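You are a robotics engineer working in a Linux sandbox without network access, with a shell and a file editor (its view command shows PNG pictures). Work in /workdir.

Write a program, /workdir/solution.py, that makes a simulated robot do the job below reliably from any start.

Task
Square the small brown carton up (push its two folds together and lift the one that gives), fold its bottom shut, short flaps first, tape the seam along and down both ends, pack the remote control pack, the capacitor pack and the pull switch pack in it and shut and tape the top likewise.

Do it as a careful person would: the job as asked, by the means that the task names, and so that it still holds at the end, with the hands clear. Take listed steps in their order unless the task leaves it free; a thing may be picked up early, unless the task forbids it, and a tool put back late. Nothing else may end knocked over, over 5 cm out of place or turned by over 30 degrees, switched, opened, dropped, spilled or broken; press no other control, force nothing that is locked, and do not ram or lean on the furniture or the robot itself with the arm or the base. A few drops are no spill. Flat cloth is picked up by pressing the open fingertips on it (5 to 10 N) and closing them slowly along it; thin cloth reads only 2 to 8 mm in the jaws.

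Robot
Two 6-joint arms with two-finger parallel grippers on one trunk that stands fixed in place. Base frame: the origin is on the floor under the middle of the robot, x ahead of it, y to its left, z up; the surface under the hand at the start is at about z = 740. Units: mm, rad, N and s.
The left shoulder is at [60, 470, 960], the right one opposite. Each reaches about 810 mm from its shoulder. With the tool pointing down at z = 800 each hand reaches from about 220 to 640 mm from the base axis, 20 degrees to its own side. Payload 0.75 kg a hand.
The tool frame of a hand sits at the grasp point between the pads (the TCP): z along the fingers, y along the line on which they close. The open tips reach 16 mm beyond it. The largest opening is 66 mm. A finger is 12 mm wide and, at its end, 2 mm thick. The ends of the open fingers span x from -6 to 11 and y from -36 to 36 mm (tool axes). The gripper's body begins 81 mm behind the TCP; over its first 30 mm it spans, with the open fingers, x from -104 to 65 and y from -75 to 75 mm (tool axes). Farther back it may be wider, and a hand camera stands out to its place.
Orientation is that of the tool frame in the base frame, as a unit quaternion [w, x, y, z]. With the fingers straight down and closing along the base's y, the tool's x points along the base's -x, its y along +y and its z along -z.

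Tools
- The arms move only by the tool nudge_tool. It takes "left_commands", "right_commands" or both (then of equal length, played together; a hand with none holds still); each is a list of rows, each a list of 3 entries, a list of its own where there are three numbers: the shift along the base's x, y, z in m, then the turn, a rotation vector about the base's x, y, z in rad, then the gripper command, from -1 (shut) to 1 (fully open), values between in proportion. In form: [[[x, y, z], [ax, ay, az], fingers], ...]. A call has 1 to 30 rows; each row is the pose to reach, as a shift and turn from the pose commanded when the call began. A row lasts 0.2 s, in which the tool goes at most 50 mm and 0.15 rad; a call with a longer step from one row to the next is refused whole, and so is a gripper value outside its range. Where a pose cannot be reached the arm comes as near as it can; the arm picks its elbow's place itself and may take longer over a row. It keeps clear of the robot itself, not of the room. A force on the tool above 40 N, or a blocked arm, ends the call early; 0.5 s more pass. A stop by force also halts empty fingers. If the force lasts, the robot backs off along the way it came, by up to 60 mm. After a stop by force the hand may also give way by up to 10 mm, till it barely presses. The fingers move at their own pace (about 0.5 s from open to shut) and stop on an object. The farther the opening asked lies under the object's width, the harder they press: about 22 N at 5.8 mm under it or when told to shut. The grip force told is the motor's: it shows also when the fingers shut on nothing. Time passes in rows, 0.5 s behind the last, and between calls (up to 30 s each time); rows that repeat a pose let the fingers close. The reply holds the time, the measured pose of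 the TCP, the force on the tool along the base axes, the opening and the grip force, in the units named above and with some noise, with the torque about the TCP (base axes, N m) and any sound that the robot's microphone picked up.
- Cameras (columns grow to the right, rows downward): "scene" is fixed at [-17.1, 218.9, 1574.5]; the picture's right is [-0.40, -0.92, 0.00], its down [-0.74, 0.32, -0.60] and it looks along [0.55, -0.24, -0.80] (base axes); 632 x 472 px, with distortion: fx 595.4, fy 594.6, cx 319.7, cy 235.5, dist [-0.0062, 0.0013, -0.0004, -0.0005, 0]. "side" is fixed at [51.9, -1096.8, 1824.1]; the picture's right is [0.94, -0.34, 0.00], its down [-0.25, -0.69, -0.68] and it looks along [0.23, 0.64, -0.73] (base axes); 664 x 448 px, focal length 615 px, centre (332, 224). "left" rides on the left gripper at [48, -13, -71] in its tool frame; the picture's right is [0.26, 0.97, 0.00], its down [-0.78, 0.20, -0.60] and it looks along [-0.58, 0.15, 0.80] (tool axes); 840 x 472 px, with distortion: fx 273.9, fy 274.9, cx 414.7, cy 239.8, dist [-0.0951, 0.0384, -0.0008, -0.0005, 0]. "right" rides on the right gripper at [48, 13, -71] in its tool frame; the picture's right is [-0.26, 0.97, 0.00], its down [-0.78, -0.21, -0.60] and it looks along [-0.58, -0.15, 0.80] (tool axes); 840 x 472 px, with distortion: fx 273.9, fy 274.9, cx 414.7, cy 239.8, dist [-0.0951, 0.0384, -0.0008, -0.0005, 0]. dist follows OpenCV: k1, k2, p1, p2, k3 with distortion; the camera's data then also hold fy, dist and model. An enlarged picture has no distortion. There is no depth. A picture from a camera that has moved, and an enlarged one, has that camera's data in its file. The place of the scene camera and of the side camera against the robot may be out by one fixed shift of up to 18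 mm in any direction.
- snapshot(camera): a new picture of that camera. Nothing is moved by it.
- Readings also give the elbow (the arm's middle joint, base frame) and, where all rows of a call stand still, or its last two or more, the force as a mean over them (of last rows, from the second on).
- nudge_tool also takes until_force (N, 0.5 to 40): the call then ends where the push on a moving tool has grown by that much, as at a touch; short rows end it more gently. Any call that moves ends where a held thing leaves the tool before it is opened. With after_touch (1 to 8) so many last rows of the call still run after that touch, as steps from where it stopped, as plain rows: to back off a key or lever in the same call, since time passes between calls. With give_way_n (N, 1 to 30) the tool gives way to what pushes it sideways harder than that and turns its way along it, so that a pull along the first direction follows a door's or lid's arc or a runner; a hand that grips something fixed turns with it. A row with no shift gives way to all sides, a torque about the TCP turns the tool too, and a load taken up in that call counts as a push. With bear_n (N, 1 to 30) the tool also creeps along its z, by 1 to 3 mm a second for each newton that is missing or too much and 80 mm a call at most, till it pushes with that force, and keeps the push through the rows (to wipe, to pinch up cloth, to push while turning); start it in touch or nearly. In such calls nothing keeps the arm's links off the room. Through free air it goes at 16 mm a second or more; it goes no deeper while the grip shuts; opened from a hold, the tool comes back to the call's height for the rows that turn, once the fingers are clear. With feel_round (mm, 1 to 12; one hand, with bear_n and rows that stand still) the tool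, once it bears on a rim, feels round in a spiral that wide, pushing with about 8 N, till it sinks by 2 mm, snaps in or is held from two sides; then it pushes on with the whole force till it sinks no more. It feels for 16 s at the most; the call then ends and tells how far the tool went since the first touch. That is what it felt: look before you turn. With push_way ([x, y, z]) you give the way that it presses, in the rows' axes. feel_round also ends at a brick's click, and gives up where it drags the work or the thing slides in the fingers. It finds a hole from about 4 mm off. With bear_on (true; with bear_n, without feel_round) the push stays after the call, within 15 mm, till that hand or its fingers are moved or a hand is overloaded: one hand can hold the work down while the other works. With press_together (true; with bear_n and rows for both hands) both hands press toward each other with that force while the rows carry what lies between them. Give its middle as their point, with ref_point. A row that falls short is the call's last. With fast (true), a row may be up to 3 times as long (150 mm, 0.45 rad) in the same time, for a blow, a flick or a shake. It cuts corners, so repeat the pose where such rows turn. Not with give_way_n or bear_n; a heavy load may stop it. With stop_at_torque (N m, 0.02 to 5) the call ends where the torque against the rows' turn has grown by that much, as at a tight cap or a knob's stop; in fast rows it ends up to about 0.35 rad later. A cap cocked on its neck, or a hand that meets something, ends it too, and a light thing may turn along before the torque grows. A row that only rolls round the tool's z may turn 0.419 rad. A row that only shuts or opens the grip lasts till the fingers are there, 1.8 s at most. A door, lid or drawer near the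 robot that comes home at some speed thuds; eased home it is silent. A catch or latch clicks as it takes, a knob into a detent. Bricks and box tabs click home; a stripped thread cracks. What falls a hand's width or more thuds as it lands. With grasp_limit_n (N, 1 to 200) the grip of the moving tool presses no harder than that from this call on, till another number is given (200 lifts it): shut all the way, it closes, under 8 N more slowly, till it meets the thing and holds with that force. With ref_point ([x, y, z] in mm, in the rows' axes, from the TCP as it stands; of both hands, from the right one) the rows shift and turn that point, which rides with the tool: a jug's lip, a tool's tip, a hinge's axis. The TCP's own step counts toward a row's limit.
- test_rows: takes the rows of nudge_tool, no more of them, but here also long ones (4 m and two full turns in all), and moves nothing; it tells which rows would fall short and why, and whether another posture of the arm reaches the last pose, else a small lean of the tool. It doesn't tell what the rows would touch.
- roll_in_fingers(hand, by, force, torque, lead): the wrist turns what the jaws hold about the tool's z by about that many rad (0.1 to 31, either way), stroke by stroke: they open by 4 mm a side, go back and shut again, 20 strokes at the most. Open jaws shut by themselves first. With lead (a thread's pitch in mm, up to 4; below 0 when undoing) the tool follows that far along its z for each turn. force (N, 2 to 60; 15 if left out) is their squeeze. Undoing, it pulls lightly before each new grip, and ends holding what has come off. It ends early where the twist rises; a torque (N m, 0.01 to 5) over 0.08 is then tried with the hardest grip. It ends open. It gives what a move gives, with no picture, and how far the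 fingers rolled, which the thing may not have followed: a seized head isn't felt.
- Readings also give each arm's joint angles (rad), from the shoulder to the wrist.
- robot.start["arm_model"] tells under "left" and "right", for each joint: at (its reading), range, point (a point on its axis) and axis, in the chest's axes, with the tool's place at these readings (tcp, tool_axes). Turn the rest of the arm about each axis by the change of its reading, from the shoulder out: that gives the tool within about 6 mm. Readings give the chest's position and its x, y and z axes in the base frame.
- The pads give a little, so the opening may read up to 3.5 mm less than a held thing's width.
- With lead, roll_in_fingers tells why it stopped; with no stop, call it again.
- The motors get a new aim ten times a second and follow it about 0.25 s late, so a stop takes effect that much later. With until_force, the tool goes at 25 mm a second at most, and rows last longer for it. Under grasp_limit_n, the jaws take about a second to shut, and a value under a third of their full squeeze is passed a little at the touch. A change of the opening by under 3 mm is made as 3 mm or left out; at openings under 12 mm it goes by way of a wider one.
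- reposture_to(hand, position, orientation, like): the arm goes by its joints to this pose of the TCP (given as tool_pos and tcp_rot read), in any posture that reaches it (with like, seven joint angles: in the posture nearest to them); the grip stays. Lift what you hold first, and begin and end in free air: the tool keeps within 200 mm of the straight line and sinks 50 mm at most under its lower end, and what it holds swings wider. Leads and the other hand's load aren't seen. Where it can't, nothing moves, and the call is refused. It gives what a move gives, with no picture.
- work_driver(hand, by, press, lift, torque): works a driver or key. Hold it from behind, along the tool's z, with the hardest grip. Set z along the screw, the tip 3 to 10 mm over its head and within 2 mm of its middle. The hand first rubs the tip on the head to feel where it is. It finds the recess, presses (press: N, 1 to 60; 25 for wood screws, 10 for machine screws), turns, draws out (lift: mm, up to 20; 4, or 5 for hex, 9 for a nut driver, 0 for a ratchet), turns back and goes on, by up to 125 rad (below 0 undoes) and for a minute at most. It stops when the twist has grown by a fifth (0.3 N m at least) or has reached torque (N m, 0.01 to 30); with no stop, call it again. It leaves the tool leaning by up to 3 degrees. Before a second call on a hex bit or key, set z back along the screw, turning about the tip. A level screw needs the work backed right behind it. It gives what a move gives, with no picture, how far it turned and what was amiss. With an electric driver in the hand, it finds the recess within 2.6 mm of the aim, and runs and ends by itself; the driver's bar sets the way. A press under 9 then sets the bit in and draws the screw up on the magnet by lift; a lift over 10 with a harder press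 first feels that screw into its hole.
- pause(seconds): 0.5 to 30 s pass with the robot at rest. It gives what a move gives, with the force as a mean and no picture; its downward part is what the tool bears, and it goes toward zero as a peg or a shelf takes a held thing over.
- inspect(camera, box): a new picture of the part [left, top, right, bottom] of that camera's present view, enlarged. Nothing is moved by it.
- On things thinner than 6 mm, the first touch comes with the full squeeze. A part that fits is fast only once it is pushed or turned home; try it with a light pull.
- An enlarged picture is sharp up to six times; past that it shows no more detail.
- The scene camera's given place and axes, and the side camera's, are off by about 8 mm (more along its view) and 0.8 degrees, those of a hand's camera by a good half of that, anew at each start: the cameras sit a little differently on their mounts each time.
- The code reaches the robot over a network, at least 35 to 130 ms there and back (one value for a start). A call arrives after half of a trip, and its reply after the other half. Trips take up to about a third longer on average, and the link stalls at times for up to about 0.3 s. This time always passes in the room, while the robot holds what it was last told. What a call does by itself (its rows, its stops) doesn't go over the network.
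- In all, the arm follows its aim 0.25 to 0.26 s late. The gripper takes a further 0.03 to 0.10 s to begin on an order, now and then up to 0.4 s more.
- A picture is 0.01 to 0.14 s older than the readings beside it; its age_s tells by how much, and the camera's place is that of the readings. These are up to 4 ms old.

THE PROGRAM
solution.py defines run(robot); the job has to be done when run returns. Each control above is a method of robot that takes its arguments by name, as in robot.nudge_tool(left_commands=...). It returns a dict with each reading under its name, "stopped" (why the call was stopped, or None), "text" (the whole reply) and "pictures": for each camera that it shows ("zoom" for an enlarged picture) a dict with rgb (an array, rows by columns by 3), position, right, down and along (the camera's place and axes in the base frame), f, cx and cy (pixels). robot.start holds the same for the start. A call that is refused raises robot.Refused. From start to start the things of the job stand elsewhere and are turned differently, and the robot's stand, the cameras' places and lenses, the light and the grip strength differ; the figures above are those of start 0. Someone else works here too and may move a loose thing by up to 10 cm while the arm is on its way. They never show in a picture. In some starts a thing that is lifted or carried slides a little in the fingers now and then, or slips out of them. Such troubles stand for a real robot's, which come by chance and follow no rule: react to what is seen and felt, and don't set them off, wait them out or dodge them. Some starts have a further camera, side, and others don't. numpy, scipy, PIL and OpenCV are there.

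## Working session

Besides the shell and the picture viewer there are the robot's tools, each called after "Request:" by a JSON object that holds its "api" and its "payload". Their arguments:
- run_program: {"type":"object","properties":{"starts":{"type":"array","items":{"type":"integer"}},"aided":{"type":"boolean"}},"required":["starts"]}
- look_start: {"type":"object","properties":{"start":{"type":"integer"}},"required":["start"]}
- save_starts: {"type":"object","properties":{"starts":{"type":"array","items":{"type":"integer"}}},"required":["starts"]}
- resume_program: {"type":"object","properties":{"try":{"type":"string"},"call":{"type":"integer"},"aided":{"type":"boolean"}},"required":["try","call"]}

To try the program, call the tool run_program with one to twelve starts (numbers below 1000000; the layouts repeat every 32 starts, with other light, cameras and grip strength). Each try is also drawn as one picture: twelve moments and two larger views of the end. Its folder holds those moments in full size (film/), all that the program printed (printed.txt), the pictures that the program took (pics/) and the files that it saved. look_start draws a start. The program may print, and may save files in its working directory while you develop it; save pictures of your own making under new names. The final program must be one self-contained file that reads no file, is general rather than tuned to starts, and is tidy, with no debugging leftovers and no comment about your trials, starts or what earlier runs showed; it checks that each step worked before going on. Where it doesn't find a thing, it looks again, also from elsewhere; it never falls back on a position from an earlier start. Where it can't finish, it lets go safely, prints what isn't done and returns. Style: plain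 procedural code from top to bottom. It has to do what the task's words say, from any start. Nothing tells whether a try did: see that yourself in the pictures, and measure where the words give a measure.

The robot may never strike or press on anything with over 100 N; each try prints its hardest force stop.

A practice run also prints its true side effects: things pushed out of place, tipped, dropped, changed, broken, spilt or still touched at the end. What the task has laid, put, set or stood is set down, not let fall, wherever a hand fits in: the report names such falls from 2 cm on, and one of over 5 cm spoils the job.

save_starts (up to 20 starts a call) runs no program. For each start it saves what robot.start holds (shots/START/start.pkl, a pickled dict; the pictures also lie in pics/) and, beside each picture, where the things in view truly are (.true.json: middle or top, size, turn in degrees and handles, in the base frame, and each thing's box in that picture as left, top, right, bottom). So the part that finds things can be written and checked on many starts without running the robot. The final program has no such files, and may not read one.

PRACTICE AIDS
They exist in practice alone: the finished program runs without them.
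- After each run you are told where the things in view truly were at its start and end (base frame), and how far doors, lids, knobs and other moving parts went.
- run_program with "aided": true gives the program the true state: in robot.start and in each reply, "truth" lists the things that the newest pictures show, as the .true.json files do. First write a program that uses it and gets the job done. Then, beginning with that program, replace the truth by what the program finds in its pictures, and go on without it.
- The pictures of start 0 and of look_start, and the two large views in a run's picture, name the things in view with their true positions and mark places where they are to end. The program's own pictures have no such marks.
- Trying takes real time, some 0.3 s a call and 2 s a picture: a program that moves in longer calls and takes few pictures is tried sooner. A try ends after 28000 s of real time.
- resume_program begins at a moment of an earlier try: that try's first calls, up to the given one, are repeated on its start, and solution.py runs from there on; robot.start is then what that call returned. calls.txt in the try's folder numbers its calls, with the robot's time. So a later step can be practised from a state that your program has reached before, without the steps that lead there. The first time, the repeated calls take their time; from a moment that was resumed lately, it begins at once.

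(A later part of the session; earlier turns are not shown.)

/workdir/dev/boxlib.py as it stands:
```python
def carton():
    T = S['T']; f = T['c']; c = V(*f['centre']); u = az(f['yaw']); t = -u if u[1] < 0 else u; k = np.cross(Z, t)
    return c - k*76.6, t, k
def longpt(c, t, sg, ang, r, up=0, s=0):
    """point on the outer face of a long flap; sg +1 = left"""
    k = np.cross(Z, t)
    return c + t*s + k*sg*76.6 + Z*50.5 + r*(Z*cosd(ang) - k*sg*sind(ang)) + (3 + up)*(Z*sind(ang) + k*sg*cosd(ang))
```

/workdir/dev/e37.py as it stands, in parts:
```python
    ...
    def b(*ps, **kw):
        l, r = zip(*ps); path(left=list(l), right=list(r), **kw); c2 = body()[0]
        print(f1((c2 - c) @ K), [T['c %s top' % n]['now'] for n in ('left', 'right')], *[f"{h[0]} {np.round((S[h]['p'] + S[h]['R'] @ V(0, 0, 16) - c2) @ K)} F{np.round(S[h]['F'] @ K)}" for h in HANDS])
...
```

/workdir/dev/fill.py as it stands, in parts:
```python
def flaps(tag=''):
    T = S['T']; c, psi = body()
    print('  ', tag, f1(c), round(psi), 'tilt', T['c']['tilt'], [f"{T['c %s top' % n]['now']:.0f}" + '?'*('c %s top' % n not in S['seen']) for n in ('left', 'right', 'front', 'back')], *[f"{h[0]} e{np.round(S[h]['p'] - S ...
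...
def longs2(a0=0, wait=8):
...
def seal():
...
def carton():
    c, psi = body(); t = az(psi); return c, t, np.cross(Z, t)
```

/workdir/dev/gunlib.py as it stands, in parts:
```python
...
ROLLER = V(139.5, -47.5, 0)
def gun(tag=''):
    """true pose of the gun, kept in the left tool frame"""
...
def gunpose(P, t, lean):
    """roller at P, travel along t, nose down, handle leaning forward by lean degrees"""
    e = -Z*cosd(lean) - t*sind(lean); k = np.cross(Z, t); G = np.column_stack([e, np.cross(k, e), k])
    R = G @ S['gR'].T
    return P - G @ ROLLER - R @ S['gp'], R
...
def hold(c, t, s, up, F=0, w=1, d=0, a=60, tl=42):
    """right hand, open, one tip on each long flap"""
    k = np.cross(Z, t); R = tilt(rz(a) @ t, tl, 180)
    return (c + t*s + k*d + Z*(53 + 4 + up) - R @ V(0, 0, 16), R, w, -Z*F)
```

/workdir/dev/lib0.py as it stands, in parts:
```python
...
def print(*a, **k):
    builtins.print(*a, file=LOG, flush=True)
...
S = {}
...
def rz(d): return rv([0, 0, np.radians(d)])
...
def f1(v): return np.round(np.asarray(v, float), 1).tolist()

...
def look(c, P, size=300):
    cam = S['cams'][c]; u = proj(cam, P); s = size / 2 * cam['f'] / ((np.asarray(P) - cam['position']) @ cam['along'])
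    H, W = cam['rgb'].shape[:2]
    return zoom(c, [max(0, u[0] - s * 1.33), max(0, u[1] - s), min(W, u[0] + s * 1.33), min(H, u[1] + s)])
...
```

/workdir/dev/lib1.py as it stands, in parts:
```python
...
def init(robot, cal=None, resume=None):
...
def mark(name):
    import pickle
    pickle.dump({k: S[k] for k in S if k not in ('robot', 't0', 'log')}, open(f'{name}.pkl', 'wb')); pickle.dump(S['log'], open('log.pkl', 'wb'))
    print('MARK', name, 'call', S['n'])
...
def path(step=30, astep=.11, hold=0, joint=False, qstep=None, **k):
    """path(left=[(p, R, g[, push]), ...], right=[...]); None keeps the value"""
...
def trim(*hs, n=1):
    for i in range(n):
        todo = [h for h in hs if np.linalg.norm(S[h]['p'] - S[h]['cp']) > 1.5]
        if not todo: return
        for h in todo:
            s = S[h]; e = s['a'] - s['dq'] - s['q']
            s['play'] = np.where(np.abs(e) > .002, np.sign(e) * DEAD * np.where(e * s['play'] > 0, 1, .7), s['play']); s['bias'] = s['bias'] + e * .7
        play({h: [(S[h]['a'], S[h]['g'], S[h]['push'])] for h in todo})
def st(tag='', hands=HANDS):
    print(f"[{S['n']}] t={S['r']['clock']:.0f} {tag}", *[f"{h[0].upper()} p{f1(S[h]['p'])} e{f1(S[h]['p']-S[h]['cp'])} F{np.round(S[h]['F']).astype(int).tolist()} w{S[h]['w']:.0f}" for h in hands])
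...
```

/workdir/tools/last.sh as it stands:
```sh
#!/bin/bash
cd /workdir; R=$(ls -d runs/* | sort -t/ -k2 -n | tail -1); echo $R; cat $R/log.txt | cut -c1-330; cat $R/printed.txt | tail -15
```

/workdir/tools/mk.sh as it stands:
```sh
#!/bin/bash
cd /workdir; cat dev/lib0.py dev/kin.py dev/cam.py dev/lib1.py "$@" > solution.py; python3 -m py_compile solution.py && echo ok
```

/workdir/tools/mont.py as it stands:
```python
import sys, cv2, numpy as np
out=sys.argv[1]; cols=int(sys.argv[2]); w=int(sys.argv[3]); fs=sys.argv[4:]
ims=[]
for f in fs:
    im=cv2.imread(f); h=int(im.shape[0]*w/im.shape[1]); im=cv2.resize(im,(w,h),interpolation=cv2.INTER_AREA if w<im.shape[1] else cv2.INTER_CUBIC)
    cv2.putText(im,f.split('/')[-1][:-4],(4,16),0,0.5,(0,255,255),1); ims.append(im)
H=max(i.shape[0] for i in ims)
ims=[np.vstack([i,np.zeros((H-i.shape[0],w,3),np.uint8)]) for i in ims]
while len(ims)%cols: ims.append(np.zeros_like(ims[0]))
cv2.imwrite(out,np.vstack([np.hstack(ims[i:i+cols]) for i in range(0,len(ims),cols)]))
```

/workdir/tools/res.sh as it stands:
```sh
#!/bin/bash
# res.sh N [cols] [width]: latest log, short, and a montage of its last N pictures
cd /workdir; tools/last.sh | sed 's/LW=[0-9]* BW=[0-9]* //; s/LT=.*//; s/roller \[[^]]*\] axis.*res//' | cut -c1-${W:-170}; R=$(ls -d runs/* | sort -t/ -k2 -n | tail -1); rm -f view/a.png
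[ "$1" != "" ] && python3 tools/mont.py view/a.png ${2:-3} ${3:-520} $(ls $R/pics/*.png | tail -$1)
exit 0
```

```bash
cd /workdir
W=230 tools/res.sh | tail -45; ls runs/046_start24/pics runs/045_start24/pics; grep -n "rip\|want" runs/046_start24/log.txt runs/045_start24/log.txt| cut -c1-220 | head -50
```

```text
MARK b call 276
      gun  beta -0 pry -0.3 lean 0.1 tcp in gun [-42.6, -16.4, -7.9]  0.8 w 22.0
      gun  beta 48 pry -0.6 lean 0.0 tcp in gun [-48.9, -16.6, -12.6]  1.0 w 22.0
      gun  beta 48 pry -0.3 lean 0.3 tcp in gun [-48.5, -16.8, -12.3]  0.6 w 21.7
      gun  beta 47 pry -1.0 lean -0.4 tcp in gun [-49.7, -18.3, -14.2]  1.0 w 21.7
[290] t=602  L p[247.4, 198.3, 1171.6] e[-2.3, -0.3, 3.6] F[1, -2, -6] w22 R p[372.0, 65.9, 867.5] e[-7.6, 7.9, 6.6] F[-4, -1, 17] w66
       c [401, -39, 792] y-134 t90 RW?=89 LB=90 RB=90 FB=90 BB=90 
[292] t=607  L p[208.1, -105.0, 988.0] e[2.4, 0.4, 1.7] F[1, 2, -1] w22 R p[372.1, 65.9, 867.4] e[-7.5, 7.9, 6.5] F[-4, -1, 19] w66
      gun  beta 48 pry -0.7 lean 2.4 tcp in gun [-49.6, -19.3, -14.0]  0.6 w 21.7
MARK t call 292
[293] want -134 5 0 roller [-130.3, 0.8, -0.0] F [-5. -8. -4.] b48 p-0.6 e-49 w 21.7 box [0.0, 0.0, 0.0] 0 FB 90 FT 82
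[294] want -128 5 0 roller [-126.8, 2.0, -2.3] F [ -9. -10.  -5.] b48 p-0.9 e-50 w 22.0 box [0.0, 0.0, 0.0] 0 FB 90 FT 82
[295] want -128 5 0 roller [-129.0, 5.5, -5.5] F [-10.  -8.  -4.] b47 p-5.5 e-51 w 22.4 box [0.0, 0.0, 0.0] 0 FB 90 FT 82
[296] want -128 15 0 roller [-128.1, 0.1, 6.1] F [-6. -2. -8.] b47 p-6.0 e-50 w 22.4 box [0.0, 0.0, 0.0] 0 FB 90 FT 82
[297] want -128 35 0 roller [-129.0, -0.6, 26.0] F [-6. -1. -8.] b47 p-6.0 e-50 w 22.4 box [0.0, 0.0, 0.0] 0 FB 90 FT 82
[298] want -128 50 0 roller [-127.9, 0.4, 41.1] F [-4. -2. -8.] b48 p-5.8 e-50 w 22.4 box [0.0, 0.0, 0.0] 0 FB 90 FT 82
[299] want -128 58 0 roller [-127.7, -0.3, 48.4] F [-2. -2. -8.] b48 p-5.6 e-50 w 22.4 box [0.0, 0.0, 0.0] 0 FB 90 FT 82
[300] want -127 70 0 roller [-121.3, 1.5, 60.2] F [-0. -1. -8.] b48 p-2.8 e-51 w 22.0 box [0.0, 0.0, 0.0] 0 FB 90 FT 83
[301] want -115 72 3 roller [-121.1, 2.0, 63.2] F [ -8. -10.  -2.] b48 p-2.5 e-51 w 22.0 box [0.0, 0.0, 0.0] 0 FB 90 FT 83
[302] want -100 68 6 roller [-121.9, 7.8, 59.7] F [-8. -8. -2.] b47 p-2.7 e-51 w 22.0 box [0.0, 0.0, 0.0] 0 FB 90 FT 83
[303] want -90 65 8 roller [-120.9, 8.4, 59.5] F [ -9. -10.   0.] b47 p-2.8 e-52 w 22.0 box [0.0, 0.0, 0.0] 0 FB 90 FT 83
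[304] want -82 65 8 roller [-122.1, 8.1, 60.0] F [ -9. -10.   0.] b47 p-4.6 e-51 w 22.0 box [0.0, 0.0, 0.0] 0 FB 90 FT 83
[306] want 0 65 15 roller [-120.7, 62.8, 50.0] F [-1. -8. -4.] b47 p-3.5 e-51 w 22.0 box [120.1, -53.6, 0.0] -16 FB 90 FT 32
[307] want 40 65 20 roller [-117.5, 71.7, 54.0] F [-3.  7. -6.] b47 p-3.2 e-51 w 22.0 box [156.8, -62.8, 0.0] -19 FB 90 FT 32
[308] want 75 65 30 roller [-105.1, 69.0, 63.6] F [-5.  7. -2.] b48 p-2.9 e-51 w 22.0 box [172.8, -67.0, 0.0] -21 FB 90 FT 32
[309] t=636  L p[455.2, 102.4, 1032.2] e[0.9, -0.5, -2.7] F[-6, 1, -2] w22 R p[278.8, -60.9, 847.8] e[-4.4, -8.4, -15.7] F[2, 0, 1] w66
[310] want 100 65 44 roller [-68.9, 64.8, 62.8] F [-5.  6. -2.] b47 p-2.5 e-51 w 22.0 box [173.3, -64.8, 0.0] -22 FB 90 FT 32
[311] want 113 65 52 roller [-66.4, 58.8, 70.3] F [-7.  5.  1.] b47 p-3.1 e-51 w 22.0 box [173.7, -61.3, 0.0] -24 FB 90 FT 32
[312] want 122 61 54 roller [-67.8, 55.4, 70.4] F [-7.  6.  0.] b48 p-2.5 e-51 w 22.0 box [173.9, -59.5, 0.0] -25 FB 90 FT 32
[313] want 126 50 54 roller [-72.4, 54.1, 72.6] F [ 1. -3.  4.] b47 p-3.0 e-51 w 22.0 box [173.5, -59.2, 0.0] -25 FB 90 FT 32
[314] want 126 35 54 roller [-83.9, 44.8, 62.1] F [ 2. -4.  4.] b48 p-3.0 e-52 w 22.0 box [172.2, -52.9, 0.0] -27 FB 90 FT 32
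[315] want 126 24 54 roller [-85.6, 43.5, 61.3] F [ 3. -3.  6.] b47 p-2.5 e-51 w 22.0 box [172.2, -52.9, 0.0] -27 FB 90 FT 32
[316] want 126 24 44 roller [-88.1, 44.4, 62.5] F [ 5. -8.  5.] b47 p-4.0 e-51 w 22.0 box [172.2, -52.9, 0.0] -27 FB 90 FT 32
[317] want 126 24 38 roller [-88.4, 45.0, 62.9] F [ 6. -7.  6.] b46 p-4.4 e-51 w 22.0 box [172.2, -52.9, 0.0] -27 FB 90 FT 32
[318] want 126 24 32 roller [-90.6, 46.1, 63.0] F [ 5. -6.  8.] b45 p-4.8 e-51 w 22.0 box [172.2, -52.9, 0.0] -27 FB 90 FT 32
[319] want 128 24 26 roller [-90.8, 46.6, 62.3] F [ 4. -6. 10.] b45 p-4.4 e-50 w 22.4 box [172.2, -52.9, 0.0] -27 FB 90 FT 32
[320] want 160 30 30 roller [-32.1, 38.7, 43.9] F [-5.  4. -1.] b47 p-4.2 e-51 w 22.0 box [172.5, -44.0, 0.0] -31 FB 90 FT 32
[321] want 170 80 30 roller [-8.8, 43.5, 76.6] F [ 0. -2. -8.] b48 p-2.4 e-51 w 21.7 box [172.5, -44.0, 0.0] -31 FB 90 FT 32
MARK c call 322
      gun  beta 48 pry -1.1 lean -1.5 tcp in gun [-51.3, -16.3, -13.2]  0.7 w 21.7
      gun  beta 29 pry -0.8 lean -2.3 tcp in gun [-49.5, -16.4, -10.0]  1.1 w 22.0
[326] t=669  L p[406.1, 334.6, 851.8] e[0.9, -1.4, -0.5] F[5, -2, -4] w22 R p[281.7, -115.9, 940.4] e[-1.5, -3.4, -3.1] F[2, 3, 0] w66
      gun  beta 0 pry -1.0 lean 0.5 tcp in gun [-44.7, -16.6, -9.4]  0.8 w 22.0
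[327] t=673  L p[374.4, 328.9, 759.6] e[2.8, -1.2, 2.6] F[-2, 2, 18] w22 R p[281.6, -116.1, 940.6] e[-1.6, -3.6, -2.9] F[1, 2, -2] w66
{'name': 'red tape gun', 'centre': [413.0, 361.0, 769.0], 'size': [307.0, 125.0, 58.0], 'yaw': 8.0, 'tilt': 0, 'foot_top_z': [740.0, 798.0], 'handles': [[322.0, 331.0, 769.0]]}
runs/045_start24/pics:
148_zoom.json
148_zoom.png
152_zoom.json
152_zoom.png
154_zoom.json
154_zoom.png
156_zoom.json
156_zoom.png

runs/046_start24/pics:
143_zoom.json
143_zoom.png
146_zoom.json
146_zoom.png
152_zoom.json
152_zoom.png
runs/046_start24/log.txt:11:[101] want -134 5 0 roller [-132.6, 5.4, -2.8] F [ -9. -10.  -2.] b46 p-0.7 e-50 w 21.7 box [0.0, 0.0, 0.0] 0 FB 90 []
runs/046_start24/log.txt:12:[102] want -128 5 0 roller [-129.1, 4.6, -3.8] F [ -8. -10.  -2.] b46 p-0.8 e-50 w 21.7 box [0.0, 0.0, 0.0] 0 FB 90 []
runs/046_start24/log.txt:13:[103] want -128 5 0 roller [-130.2, 5.8, -4.2] F [-10. -11.  -3.] b46 p-1.5 e-50 w 21.7 box [0.0, 0.0, 0.0] 0 FB 90 []
runs/046_start24/log.txt:14:[104] want -128 5 0 roller [-130.0, 6.0, -5.4] F [-6. -3. -6.] b47 p-2.3 e-50 w 21.7 box [0.0, 0.0, 0.0] 0 FB 90 []
runs/046_start24/log.txt:15:[105] want -128 5 0 roller [-128.2, 9.2, -5.2] F [-8. -4. -5.] b46 p-2.6 e-51 w 22.0 box [0.0, 0.0, 0.0] 0 FB 90 []
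runs/046_start24/log.txt:16:[106] want -128 5 0 roller [-129.1, 5.0, -5.3] F [-9. -5. -3.] b46 p-4.8 e-50 w 22.4 box [0.0, 0.0, 0.0] 0 FB 90 []
runs/046_start24/log.txt:17:[107] want -128 5 0 roller [-127.9, 1.6, -6.3] F [-11.  -7.  -2.] b46 p-7.3 e-51 w 23.2 box [0.0, 0.0, 0.0] 0 FB 90 []
runs/046_start24/log.txt:18:   TEXT ['heard: rip']
runs/046_start24/log.txt:19:[109] want -128 25 0 roller [-129.0, 0.2, 17.3] F [ 0.  6. -8.] b45 p-8.0 e-51 w 23.2 box [0.0, 0.0, 0.0] 0 FB 90 []
runs/046_start24/log.txt:20:[110] want -128 45 0 roller [-129.5, 1.8, 40.0] F [ 2.  7. -9.] b45 p-8.1 e-51 w 23.2 box [0.0, 0.0, 0.0] 0 FB 90 []
runs/046_start24/log.txt:21:[112] want -128 53 0 roller [-129.5, 0.3, 49.9] F [ 4.  8. -8.] b45 p-7.9 e-51 w 23.2 box [0.0, 0.0, 0.0] 0 FB 90 []
runs/046_start24/log.txt:22:[113] want -125 62 0 roller [-130.4, 2.5, 50.5] F [ 5.  9. -8.] b46 p-7.8 e-52 w 23.2 box [0.0, 0.0, 0.0] 0 FB 90 []
runs/046_start24/log.txt:23:[114] want -116 65 0 roller [-129.8, 0.5, 42.9] F [ -9. -11.  -0.] b48 p-5.7 e-51 w 22.4 box [0.0, 0.0, 0.0] 0 FB 90 []
runs/046_start24/log.txt:24:[115] want -100 65 0 roller [-129.8, 9.3, 39.1] F [ -9. -10.   0.] b48 p-5.1 e-52 w 22.4 box [0.0, 0.0, 0.0] 0 FB 90 []
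runs/045_start24/log.txt:1:[114] want -128 48 0 roller [-141.4, -3.4, 43.6] F [ 5.  7. -7.] b48 p-2.1 e-52 w 21.7 box [7.4, -5.3, 0.0] 0 FB 90 []
runs/045_start24/log.txt:2:[115] want -145 50 0 roller [-159.1, -3.7, 46.6] F [ 6.  8. -8.] b48 p-2.1 e-51 w 21.7 box [7.4, -5.3, 0.0] 0 FB 90 []
runs/045_start24/log.txt:3:[117] want -175 55 0 roller [-188.5, -4.3, 49.9] F [ 7.  8. -9.] b49 p-2.0 e-52 w 21.7 box [7.4, -5.3, 0.0] 0 FB 90 []
runs/045_start24/log.txt:5:[119] want -200 60 0 roller [-212.6, 43.5, 49.1] F [ -9. -10.  -1.] b48 p-2.0 e-51 w 21.7 box [7.4, -5.3, 0.0] 0 FB 90 []
```

View /workdir/start0/pics/000_scene.png

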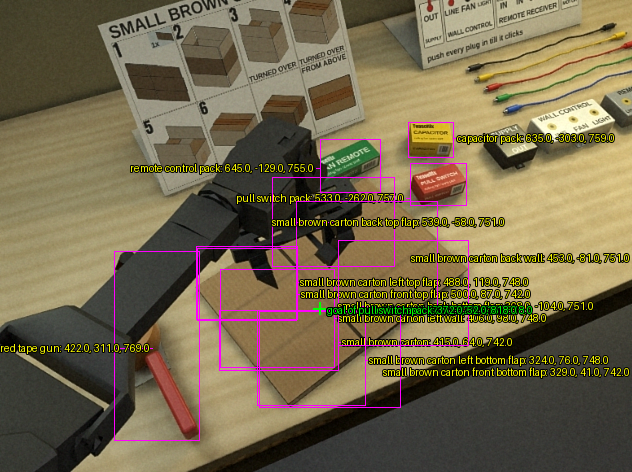

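```bash
cd /workdir && ls view; ls runs | head -80 | tr '\n' ' '; python3 tools/mont.py view/a.png 3 600 runs/046_start24/pics/*.png runs/047_start24/pics/*.png; ls runs/047_start24/pics/*.png
```

```text
scenes0.png
scenes1.png
003_start4 004_start4 005_start4 006_start4 007_start4 008_start4 009_start24 009_start25 010_start24 011_start24 012_start24 013_start24 013_start25 013_start26 014_start24 015_start24 016_start24 017_start24 018_start24 019_start24 020_start24 021_start24 021_start25 022_start24 023_start24 024_start24 024_start25 025_start24 026_start24 027_start24 028_start24 029_start24 030_start24 031_start24 032_start24 033_start24 034_start24 035_start0 036_start24 037_start24 038_start24 039_start24 040_start24 041_start24 042_start24 043_start24 044_start24 045_start24 046_start24 047_start24 048_start24 049_start24 050_start24 051_start24 052_start24 053_start24 054_start24 055_start24 056_start24 057_start24 058_start24 059_start24 060_start24 runs/047_start24/pics/145_zoom.png
runs/047_start24/pics/149_zoom.png
runs/047_start24/pics/154_zoom.png
runs/047_start24/pics/158_zoom.png
runs/047_start24/pics/159_zoom.png
```

View /workdir/view/a.png

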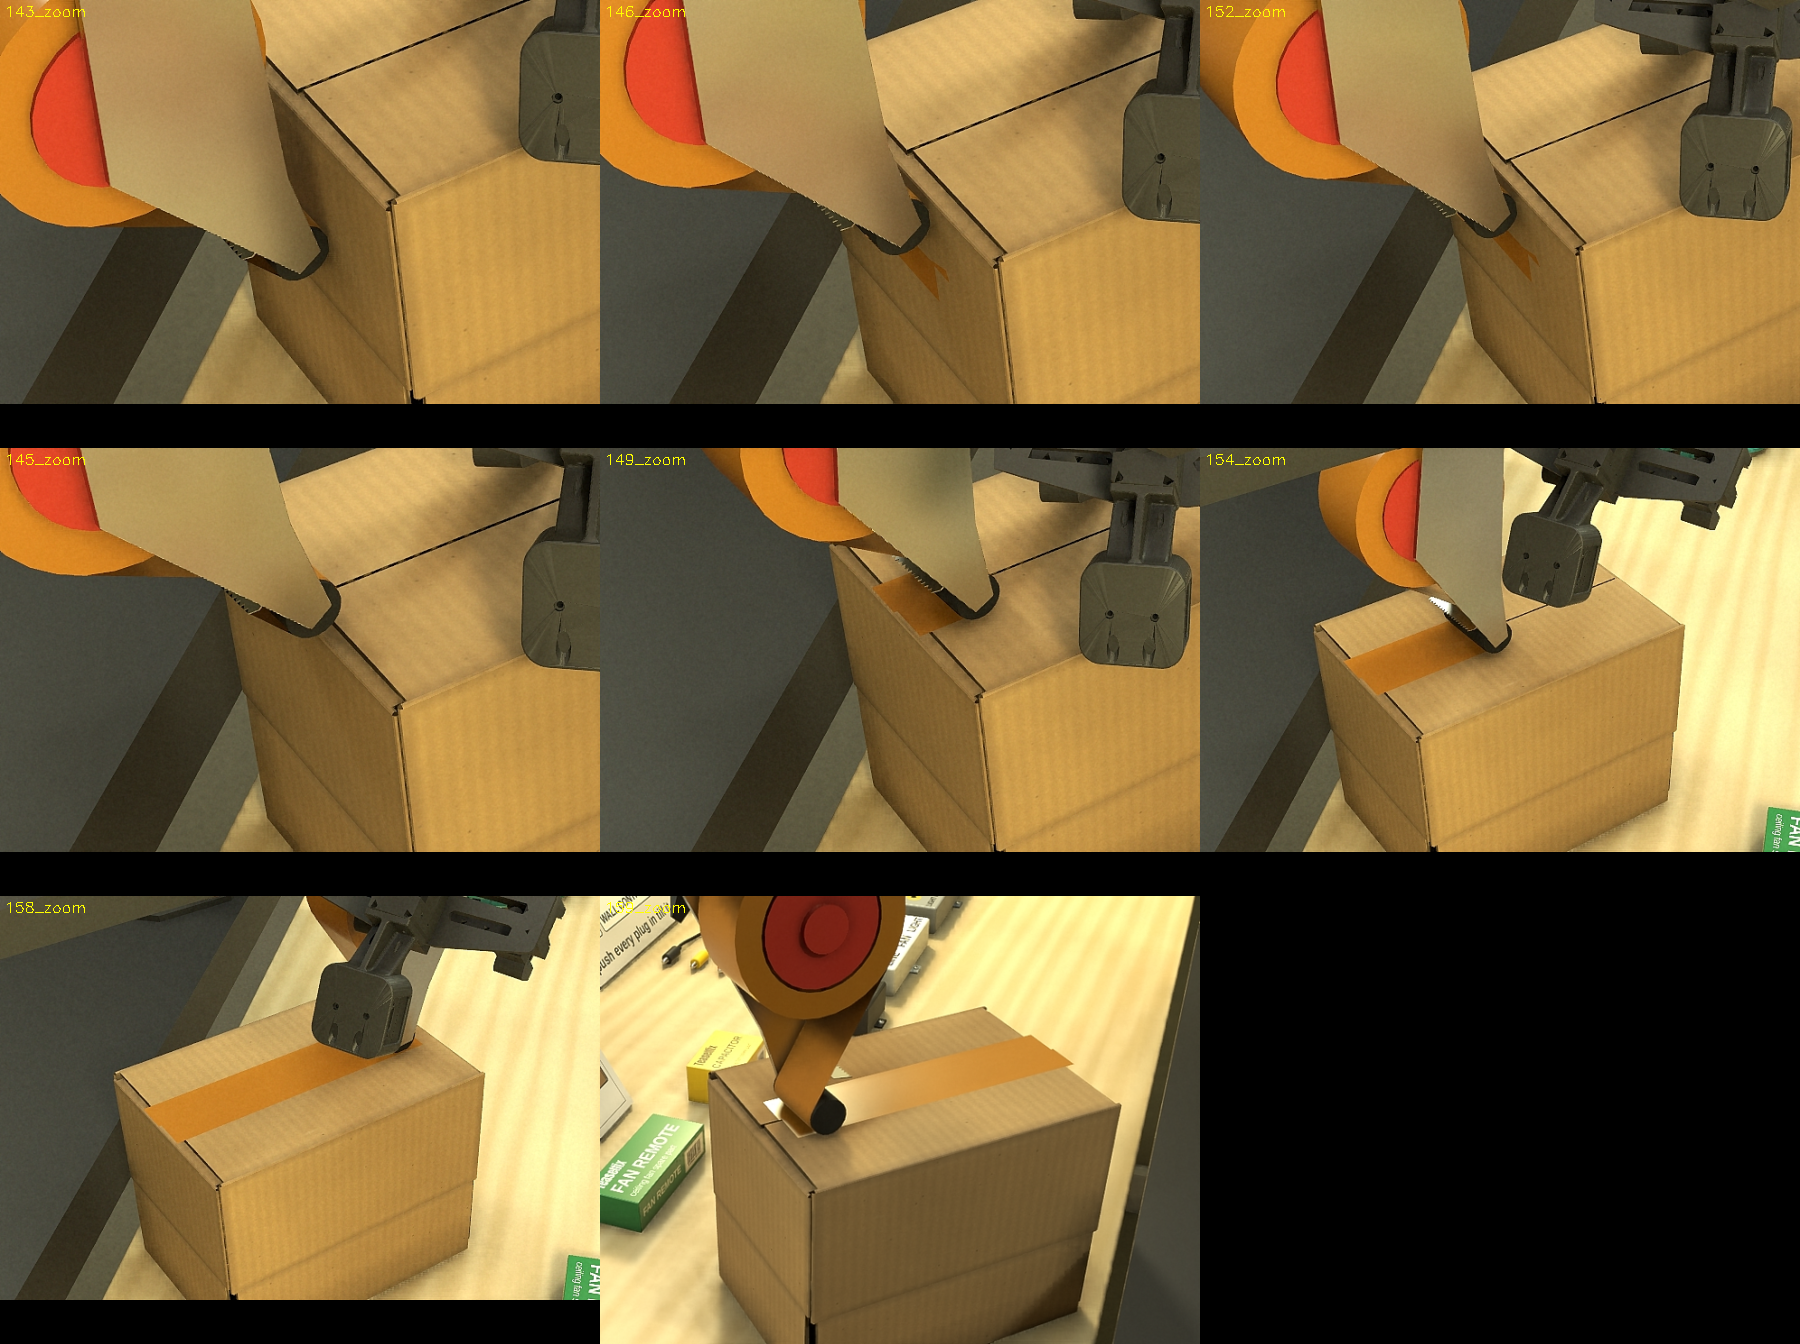

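```bash
cd /workdir && cat > dev/e39.py <<'E'
def axis():
    s_ = S['left']; g0 = S['gR'], S['gp']; gun(None); c, t, k = carton(); K = np.column_stack([t, k, Z])
    r = (s_['p'] + s_['R'] @ (S['gp'] + S['gR'] @ ROLLER) - c) @ K; a = np.degrees(s_['R'] @ S['gR'][:, 2] @ K); S['gR'], S['gp'] = g0
    return f"roller {f1(r)} yaw {-a[0]:.1f} roll {a[2]:.1f} box {f1((c - S['ctk'][0]) @ K)[:2]}"
def Gq(s, z, lean, Fs=0, Fz=0, d=0, yaw=0):
    c, t, k = S['ctk']; p, R = gunpose(c + t*s + Z*z + k*d, rz(yaw) @ t, lean); return (p, R, None, t*Fs + Z*Fz)
def run(robot):
    init(robot, resume='/workdir/runs/060_start24/t.pkl'); T = S['T']
    c, t, k = S['ctk']
    for F in (4, 8):
        for yaw in (0, -5, 5, -10, 10):
            path(left=[Gq(-140, 5, 0, yaw=yaw), Gq(-128, 5, 0, yaw=yaw), Gq(-128, 5, 0, F, yaw=yaw)], step=6, hold=1); a = axis()
            r = path(left=[Gq(-128, 30, 0, F, yaw=yaw)], step=6)
            rip = 'rip' in r['text']
            print(F, yaw, a, '|', axis(), 'RIP' if rip else '')
            if rip:
                look('side', c - t*113 + Z*10, 160)
                path(left=[Gq(-150, 40, 0), Gq(-170, 120, 0, d=60)], step=15)
                path(left=[Gq(-150, 30, 0)], step=25)
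            else: path(left=[Gq(-140, 30, 0, yaw=yaw)], step=10)
E
L="dev/gunlib.py dev/boxlib.py dev/steps.py dev/turn.py dev/fill.py"; tools/mk.sh $L dev/e39.py
```

```text
ok
```

Request:
{"api": "resume_program", "payload": {"try": "060_start24", "call": 292, "aided": true}}

```text
start 24: the program ran to its end; ended at 690 s after 50 calls; force stops 0; side effects: spares carton back top is still touched; tape gun is still touched; spares carton front top is still touched; tape gun does not stay where it was left; picture: runs/061_start24/film.png
truly, at the start (base frame, mm): small brown carton middle [378.0, 115.0, 742.0], turned -90.0 degrees; remote control pack middle [573.0, -40.0, 755.0], turned -91.0 degrees; small brown carton inside top [333.0, 115.0, 818.0], turned -90.0 degrees; capacitor pack middle [573.0, -215.0, 759.0], turned -88.0 degrees; pull switch pack middle [483.0, -225.0, 757.0], turned -91.0 degrees; small brown carton left bottom flap middle [293.0, 150.0, 748.0], turned to 0.0 degrees (shut 90.0, open 0.0); small brown carton left wall middle [378.0, 150.0, 748.0], turned to 2.0 degrees (shut 90.0, open 0.0); small brown carton front bottom flap middle [289.0, 115.0, 742.0], turned to 0.0 degrees (shut 90.0, open 0.0); small brown carton back bottom flap middle [289.0, -35.0, 751.0], turned to 0.0 degrees (shut 90.0, open 0.0); small brown carton right bottom flap middle [293.0, -70.0, 744.0], turned to -0.0 degrees (shut 90.0, open 0.0); small brown carton back wall middle [378.0, -35.0, 751.0], turned to 178.0 degrees (shut 90.0, open 0.0); small brown carton left top flap middle [463.0, 150.0, 748.0], turned to 0.0 degrees (shut 90.0, open 0.0); small brown carton right wall middle [378.0, -70.0, 744.0], turned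 to 2.0 degrees (shut 90.0, open 0.0); small brown carton front top flap middle [467.0, 115.0, 742.0], turned to 0.0 degrees (shut 90.0, open 0.0); small brown carton back top flap middle [467.0, -35.0, 751.0], turned to 0.0 degrees (shut 90.0, open 0.0); small brown carton right top flap middle [463.0, -70.0, 744.0], turned to -0.0 degrees (shut 90.0, open 0.0)
truly, at the end (base frame, mm): small brown carton middle [402.0, -39.0, 792.0], turned -134.0 degrees; remote control pack middle [385.0, 7.0, 762.0], turned -140.0 degrees; small brown carton inside top [347.0, 15.0, 748.0], turned -134.0 degrees; capacitor pack middle [362.0, 78.0, 766.0], turned -132.0 degrees; pull switch pack middle [292.0, 19.0, 764.0], turned -133.0 degrees; small brown carton left top flap middle [397.0, 67.0, 840.0], turned to 89.3 degrees (shut 90.0, open 0.0); small brown carton back top flap middle [316.0, 42.0, 855.0], turned to 72.1 degrees (shut 90.0, open 0.0); small brown carton front top flap middle [374.0, -12.0, 847.0], turned to 83.4 degrees (shut 90.0, open 0.0); red tape gun middle [184.0, -104.0, 956.0], turned 123.0 degrees; small brown carton left wall middle [424.0, 95.0, 792.0], turned to 89.4 degrees (shut 90.0, open 0.0); small brown carton back wall middle [290.0, 67.0, 792.0], turned to 90.6 degrees (shut 90.0, open 0.0); small brown carton left bottom flap middle [397.0, 67.0, 745.0], turned to 89.7 degrees (shut 90.0, open 0.0); small brown carton right top flap middle [295.0, -39.0, 840.0], turned to 89.2 degrees (shut 90.0, open 0.0); small brown carton back bottom flap middle [318.0, 41.0, 742.0], turned to 90.0 degrees (shut 90.0, open 0.0); small brown carton front bottom flap middle [374.0, -12.0, 742.0], turned to 90.0 degrees (shut 90.0, open 0.0); small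 brown carton right bottom flap middle [295.0, -39.0, 745.0], turned to 89.7 degrees (shut 90.0, open 0.0)
truly, parts that move: small brown carton left bottom flap turns from 90 (shut) to 0 (open) degrees: 0 at the start, 0 to 89.7 on the way, 89.7 at the end; small brown carton left wall turns from 90 (shut) to 0 (open) degrees: 2 at the start, 2 to 90.6 on the way, 89.4 at the end; small brown carton front bottom flap turns from 90 (shut) to 0 (open) degrees: 0 at the start, 0 to 90 on the way, 90 at the end; small brown carton back bottom flap turns from 90 (shut) to 0 (open) degrees: 0 at the start, 0 to 90 on the way, 90 at the end; small brown carton right bottom flap turns from 90 (shut) to 0 (open) degrees: -0 at the start, -0 to 89.7 on the way, 89.7 at the end; small brown carton back wall turns from 90 (shut) to 0 (open) degrees: 178 at the start, 89.4 to 178 on the way, 90.6 at the end; small brown carton left top flap turns from 90 (shut) to 0 (open) degrees: 0 at the start, -0.6 to 134.5 on the way, 89.3 at the end; small brown carton right wall turns from 90 (shut) to 0 (open) degrees: 2 at the start, 2 to 90.6 on the way, 89.3 at the end
```

```bash
cd /workdir && W=200 tools/res.sh 6 3 500
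```

```text
runs/061_start24
4 0 roller [-127.3, 2.5, -2.7] yaw 1.1 roll 1.0 box [0.0, 0.0] | roller [-128.0, 3.1, 21.1] yaw 3.6 roll 1.0 box [0.0, 0.0] RIP
4 -5 roller [-129.9, 3.7, -2.0] yaw -0.8 roll 1.0 box [0.0, 0.0] | roller [-129.3, 3.0, 22.9] yaw -0.9 roll 1.0 box [0.0, 0.0] RIP
4 5 roller [-127.5, 3.3, -2.9] yaw 8.1 roll 1.0 box [0.0, 0.0] | roller [-127.6, 3.3, 22.1] yaw 8.1 roll 1.0 box [0.0, 0.0] RIP
4 -10 roller [-130.2, 6.9, -0.6] yaw -3.1 roll 1.0 box [0.0, 0.0] | roller [-130.9, 3.6, 22.4] yaw -6.8 roll 1.1 box [0.0, 0.0] RIP
4 10 roller [-128.2, 2.7, -3.9] yaw 12.7 roll 1.0 box [0.0, 0.0] | roller [-128.6, 2.2, 20.8] yaw 10.4 roll 1.1 box [0.0, 0.0] RIP
8 0 roller [-128.1, 5.2, -3.7] yaw 6.0 roll 2.0 box [0.0, 0.0] | roller [-126.6, 3.8, 20.3] yaw 5.9 roll 1.9 box [0.0, 0.0] RIP
8 -5 roller [-130.0, 6.4, -4.1] yaw 0.6 roll 2.0 box [0.0, 0.0] | roller [-130.1, 5.6, 18.7] yaw 2.5 roll 2.0 box [0.0, 0.0] RIP
8 5 roller [-128.6, 4.6, -7.5] yaw 10.0 roll 2.0 box [0.0, 0.0] | roller [-127.9, 3.9, 16.5] yaw 10.0 roll 2.0 box [0.0, 0.0] RIP
8 -10 roller [-130.7, 6.7, -1.4] yaw -7.0 roll 1.0 box [0.0, 0.0] | roller [-130.1, 2.8, 17.7] yaw -6.9 roll 1.1 box [0.0, 0.0] RIP
8 10 roller [-132.0, 27.8, 8.2] yaw 17.2 roll 11.9 box [0.4, -0.3] | roller [-134.4, 31.3, 28.1] yaw 18.9 roll 12.9 box [0.4, -0.3] RIP
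```

View /workdir/view/a.png

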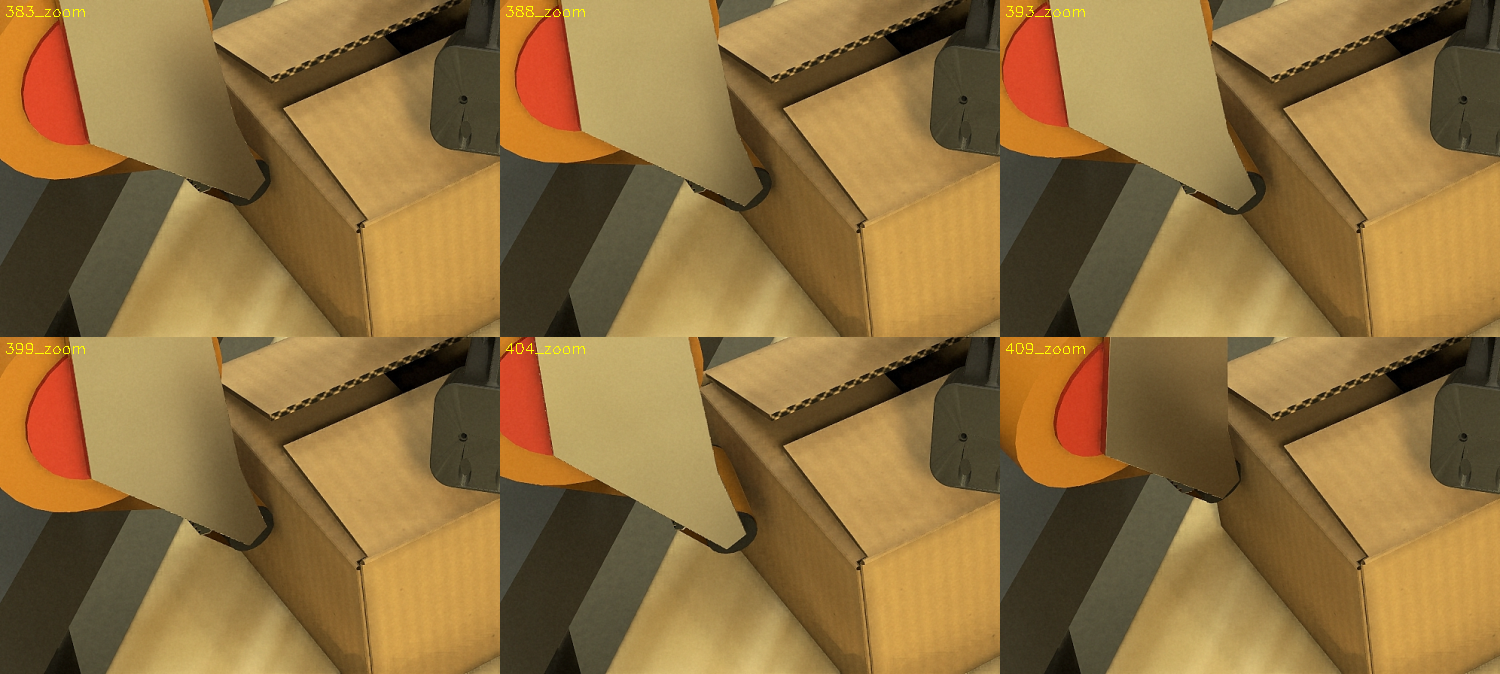

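```bash
cd /workdir && grep -c heard runs/061_start24/log.txt; grep -n "heard\|want" runs/044_start24/log.txt runs/047_start24/log.txt runs/043_start24/log.txt| cut -c1-200 | head -60
```

```text
0
runs/044_start24/log.txt:30:[101] want -132 5 0 roller [-131.8, -3.6, -2.4] F [-5. -8. -3.] b47 p-1.0 e-50 w 21.7 box [-0.7, 0.7, 0.0] 0 FB 73 []
runs/044_start24/log.txt:31:[102] want -125 5 0 roller [-129.4, -3.5, -4.4] F [-8. -9. -2.] b47 p-1.0 e-51 w 21.7 box [-0.7, 0.7, 0.0] 0 FB 73 []
runs/044_start24/log.txt:32:[103] want -125 5 0 roller [-129.3, -5.2, -4.8] F [-8. -7. -4.] b47 p-1.3 e-50 w 21.7 box [-0.1, 1.4, 0.0] 0 FB 73 []
runs/044_start24/log.txt:33:[105] want -125 25 0 roller [-131.5, -5.5, 14.3] F [-4. -1. -8.] b47 p-2.2 e-51 w 21.7 box [-0.1, 1.4, 0.0] 0 FB 73 []
runs/044_start24/log.txt:34:[106] want -125 45 0 roller [-128.8, -7.0, 33.9] F [-4.  1. -8.] b47 p-1.4 e-50 w 21.7 box [-0.1, 1.4, 0.0] 0 FB 73 []
runs/044_start24/log.txt:35:[108] want -125 53 0 roller [-129.8, -5.5, 46.6] F [ 0.  4. -6.] b47 p-1.8 e-50 w 21.7 box [-0.1, 1.4, 0.0] 0 FB 73 []
runs/044_start24/log.txt:36:[109] want -122 61 0 roller [-129.6, -4.4, 50.9] F [-0.  3. -5.] b47 p-1.6 e-51 w 21.7 box [-0.1, 1.4, 0.0] 0 FB 73 []
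runs/044_start24/log.txt:37:[110] want -113 65 0 roller [-128.8, 1.0, 46.2] F [ -8. -10.  -2.] b47 p-1.3 e-50 w 21.7 box [-0.1, 1.4, 0.0] 0 FB 73 []
runs/044_start24/log.txt:38:   TEXT ['heard: rip']
runs/044_start24/log.txt:39:[111] want -95 65 0 roller [-130.9, 6.7, 45.3] F [-10.  -9.  -1.] b47 p-2.4 e-50 w 21.7 box [-0.1, 1.4, 0.0] 0 FB 73 []
runs/044_start24/log.txt:40:[112] want -75 65 0 roller [-128.0, 5.6, 45.4] F [-11.  -9.  -1.] b48 p-4.2 e-51 w 22.4 box [-0.1, 1.4, 0.0] 0 FB 73 []
runs/047_start24/log.txt:1:[101] want -134 5 0 roller [-133.3, 4.6, -2.8] F [ -9. -10.  -2.] b46 p-0.7 e-51 w 21.7 box [0.0, 0.0, 0.0] 0 FB 90 []
runs/047_start24/log.txt:2:[102] want -128 5 0 roller [-128.0, 3.0, -3.5] F [-11. -10.  -2.] b46 p-0.7 e-50 w 21.7 box [0.0, 0.0, 0.0] 0 FB 90 []
runs/047_start24/log.txt:3:[103] want -128 5 0 roller [-128.4, 5.7, -3.9] F [-9. -7. -4.] b46 p-1.5 e-50 w 22.0 box [0.0, 0.0, 0.0] 0 FB 90 []
runs/047_start24/log.txt:4:[104] want -128 25 0 roller [-129.1, 0.3, 18.6] F [ 0.  4. -8.] b47 p-2.2 e-50 w 21.7 box [0.0, 0.0, 0.0] 0 FB 90 []
runs/047_start24/log.txt:5:[105] want -128 45 0 roller [-130.8, 4.4, 42.1] F [ 3.  9. -9.] b46 p-2.5 e-50 w 21.7 box [0.0, 0.0, 0.0] 0 FB 90 []
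runs/047_start24/log.txt:6:[106] want -128 58 0 roller [-119.6, -4.4, 60.4] F [ 4.  8. -6.] b47 p-2.0 e-50 w 21.7 box [0.0, 0.0, 0.0] 0 FB 90 []
runs/047_start24/log.txt:7:[107] want -127 70 0 roller [-121.1, -0.9, 69.9] F [ 7. 10. -9.] b47 p-1.9 e-50 w 21.7 box [0.0, 0.0, 0.0] 0 FB 90 []
runs/047_start24/log.txt:8:   TEXT ['heard: rip']
runs/047_start24/log.txt:9:[109] want -115 72 3 roller [-105.0, -4.5, 66.2] F [ -8. -12.   1.] b47 p-1.6 e-50 w 21.7 box [0.0, 0.0, 0.0] 0 FB 90 []
runs/047_start24/log.txt:10:   TEXT ['heard: rip']
runs/047_start24/log.txt:11:[110] want -100 68 6 roller [-93.5, -1.8, 66.7] F [-7. -8.  3.] b47 p-2.3 e-50 w 21.7 box [0.0, 0.0, 0.0] 0 FB 90 []
runs/047_start24/log.txt:12:[111] want -90 65 8 roller [-86.3, -1.9, 66.4] F [-6. -8.  6.] b47 p-1.9 e-50 w 21.7 box [0.0, 0.0, 0.0] 0 FB 90 []
runs/047_start24/log.txt:13:   TEXT ['heard: rip']
runs/047_start24/log.txt:14:[113] want -60 65 10 roller [-64.1, 0.1, 66.4] F [ -7. -10.   7.] b46 p-1.7 e-50 w 21.7 box [0.0, 0.0, 0.0] 0 FB 90 []
runs/047_start24/log.txt:15:[114] want -30 65 12 roller [-69.7, -2.5, 68.0] F [-12. -11.   4.] b49 p-2.7 e-50 w 22.0 box [0.7, 0.7, 0.0] 0 FB 90 []
runs/047_start24/log.txt:17:   TEXT ['heard: rip']
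runs/047_start24/log.txt:20:   TEXT ['heard: rip']
runs/047_start24/log.txt:21:[117] want 0 65 15 roller [-10.9, -1.3, 68.0] F [-5. -4.  7.] b48 p-1.7 e-50 w 21.7 box [0.0, 0.0, 0.0] 0 FB 90 []
runs/047_start24/log.txt:22:   TEXT ['heard: rip']
runs/047_start24/log.txt:23:[118] want 40 65 20 roller [31.6, -0.5, 67.7] F [-3. -4.  6.] b47 p-1.9 e-51 w 21.7 box [0.0, 0.0, 0.0] 0 FB 90 []
runs/047_start24/log.txt:24:   TEXT ['heard: rip, rip']
runs/047_start24/log.txt:25:[119] want 80 65 30 roller [75.3, 1.8, 68.1] F [-4.  6.  4.] b46 p-2.1 e-50 w 22.0 box [0.0, 0.0, 0.0] 0 FB 90 []
runs/043_start24/log.txt:3:   want -132 0 -5 roller [-131.4, 7.2, -47.3] F [-1. -1. -3.] carton [0.0, 0.0, 0.0] 0 FB 84.9 ['red tape gun']
runs/043_start24/log.txt:5:   want -125 0 -5 roller [-131.9, 15.2, -19.4] F [-6. -1. -8.] carton [0.0, 0.0, 0.0] 0 FB 84.0 ['red tape gun']
runs/043_start24/log.txt:7:   want -125 0 -5 roller [-131.8, 6.3, -12.7] F [-16. -10.  -2.] carton [5.5, -4.1, 0.0] 2 FB 83.2 ['red tape gun']
runs/043_start24/log.txt:9:   want -125 20 -5 roller [-134.2, 7.9, 14.9] F [ 7.  9. -9.] carton [5.5, -4.1, 0.0] 2 FB 82.8 ['red tape gun']
runs/043_start24/log.txt:11:   want -125 40 -5 roller [-131.8, 3.7, 35.1] F [ 5.  8. -8.] carton [6.5, -5.4, 0.0] 3 FB 82.3 ['red tape gun']
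```

```bash
cd /workdir
cat > dev/e39.py <<'E'
def axis():
    s_ = S['left']; g0 = S['gR'], S['gp']; gun(None); c, t, k = carton(); K = np.column_stack([t, k, Z])
    r = (s_['p'] + s_['R'] @ (S['gp'] + S['gR'] @ ROLLER) - c) @ K; a = np.degrees(s_['R'] @ S['gR'][:, 2] @ K); e = s_['R'] @ S['gR'][:, 0] @ K; S['gR'], S['gp'] = g0
    return f"roller {f1(r)} yaw {-a[0]:.1f} lean {np.degrees(np.arctan2(-e[0], -e[2])):.0f} box {f1((c - S['ctk'][0]) @ K)[:2]}"
def Gq(s, z, lean, Fs=0, Fz=0, d=0, yaw=0):
    c, t, k = S['ctk']; p, R = gunpose(c + t*s + Z*z + k*d, rz(yaw) @ t, lean); return (p, R, None, t*Fs + Z*Fz)
def heard(r): return ' '.join(l for l in r['text'].split('\n') if l.startswith('heard'))
E
cat > dev/e40.py <<'E'
def run(robot):
    init(robot, resume='/workdir/runs/060_start24/t.pkl'); T = S['T']
    c, t, k = S['ctk']
    path(right=[hold(c, t, 70, 60, a=25)]); trim('right')
    path(right=[hold(c, t, 70, u, F, a=a, d=-3) for u, F, a in ((40, 0, 25), (25, 5, 30), (10, 12, 38), (0, 18, 42), (0, 20, 42))], step=8); st(); flaps()
    mark('t')
    for F, lean in ((6, -12), (10, -12), (10, 0), (13, 0), (16, 0)):
        try: path(left=[Gq(-140, 5, lean), Gq(-128, 5, lean), Gq(-128, 5, lean, F)], step=6, hold=1)
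        except SystemExit: continue
        a = axis(); r = path(left=[Gq(-128, 40, lean, F)], step=8)
        print(F, lean, a, '|', axis(), heard(r))
        look('side', c - t*113 + Z*10, 160)
        path(left=[Gq(-150, 40, 0), Gq(-150, 140, 0, d=60)], step=15)
        path(left=[Gq(-150, 30, 0)], step=25)
E
L="dev/gunlib.py dev/boxlib.py dev/steps.py dev/turn.py dev/fill.py"; tools/mk.sh $L dev/e39.py dev/e40.py
```

```text
ok
```

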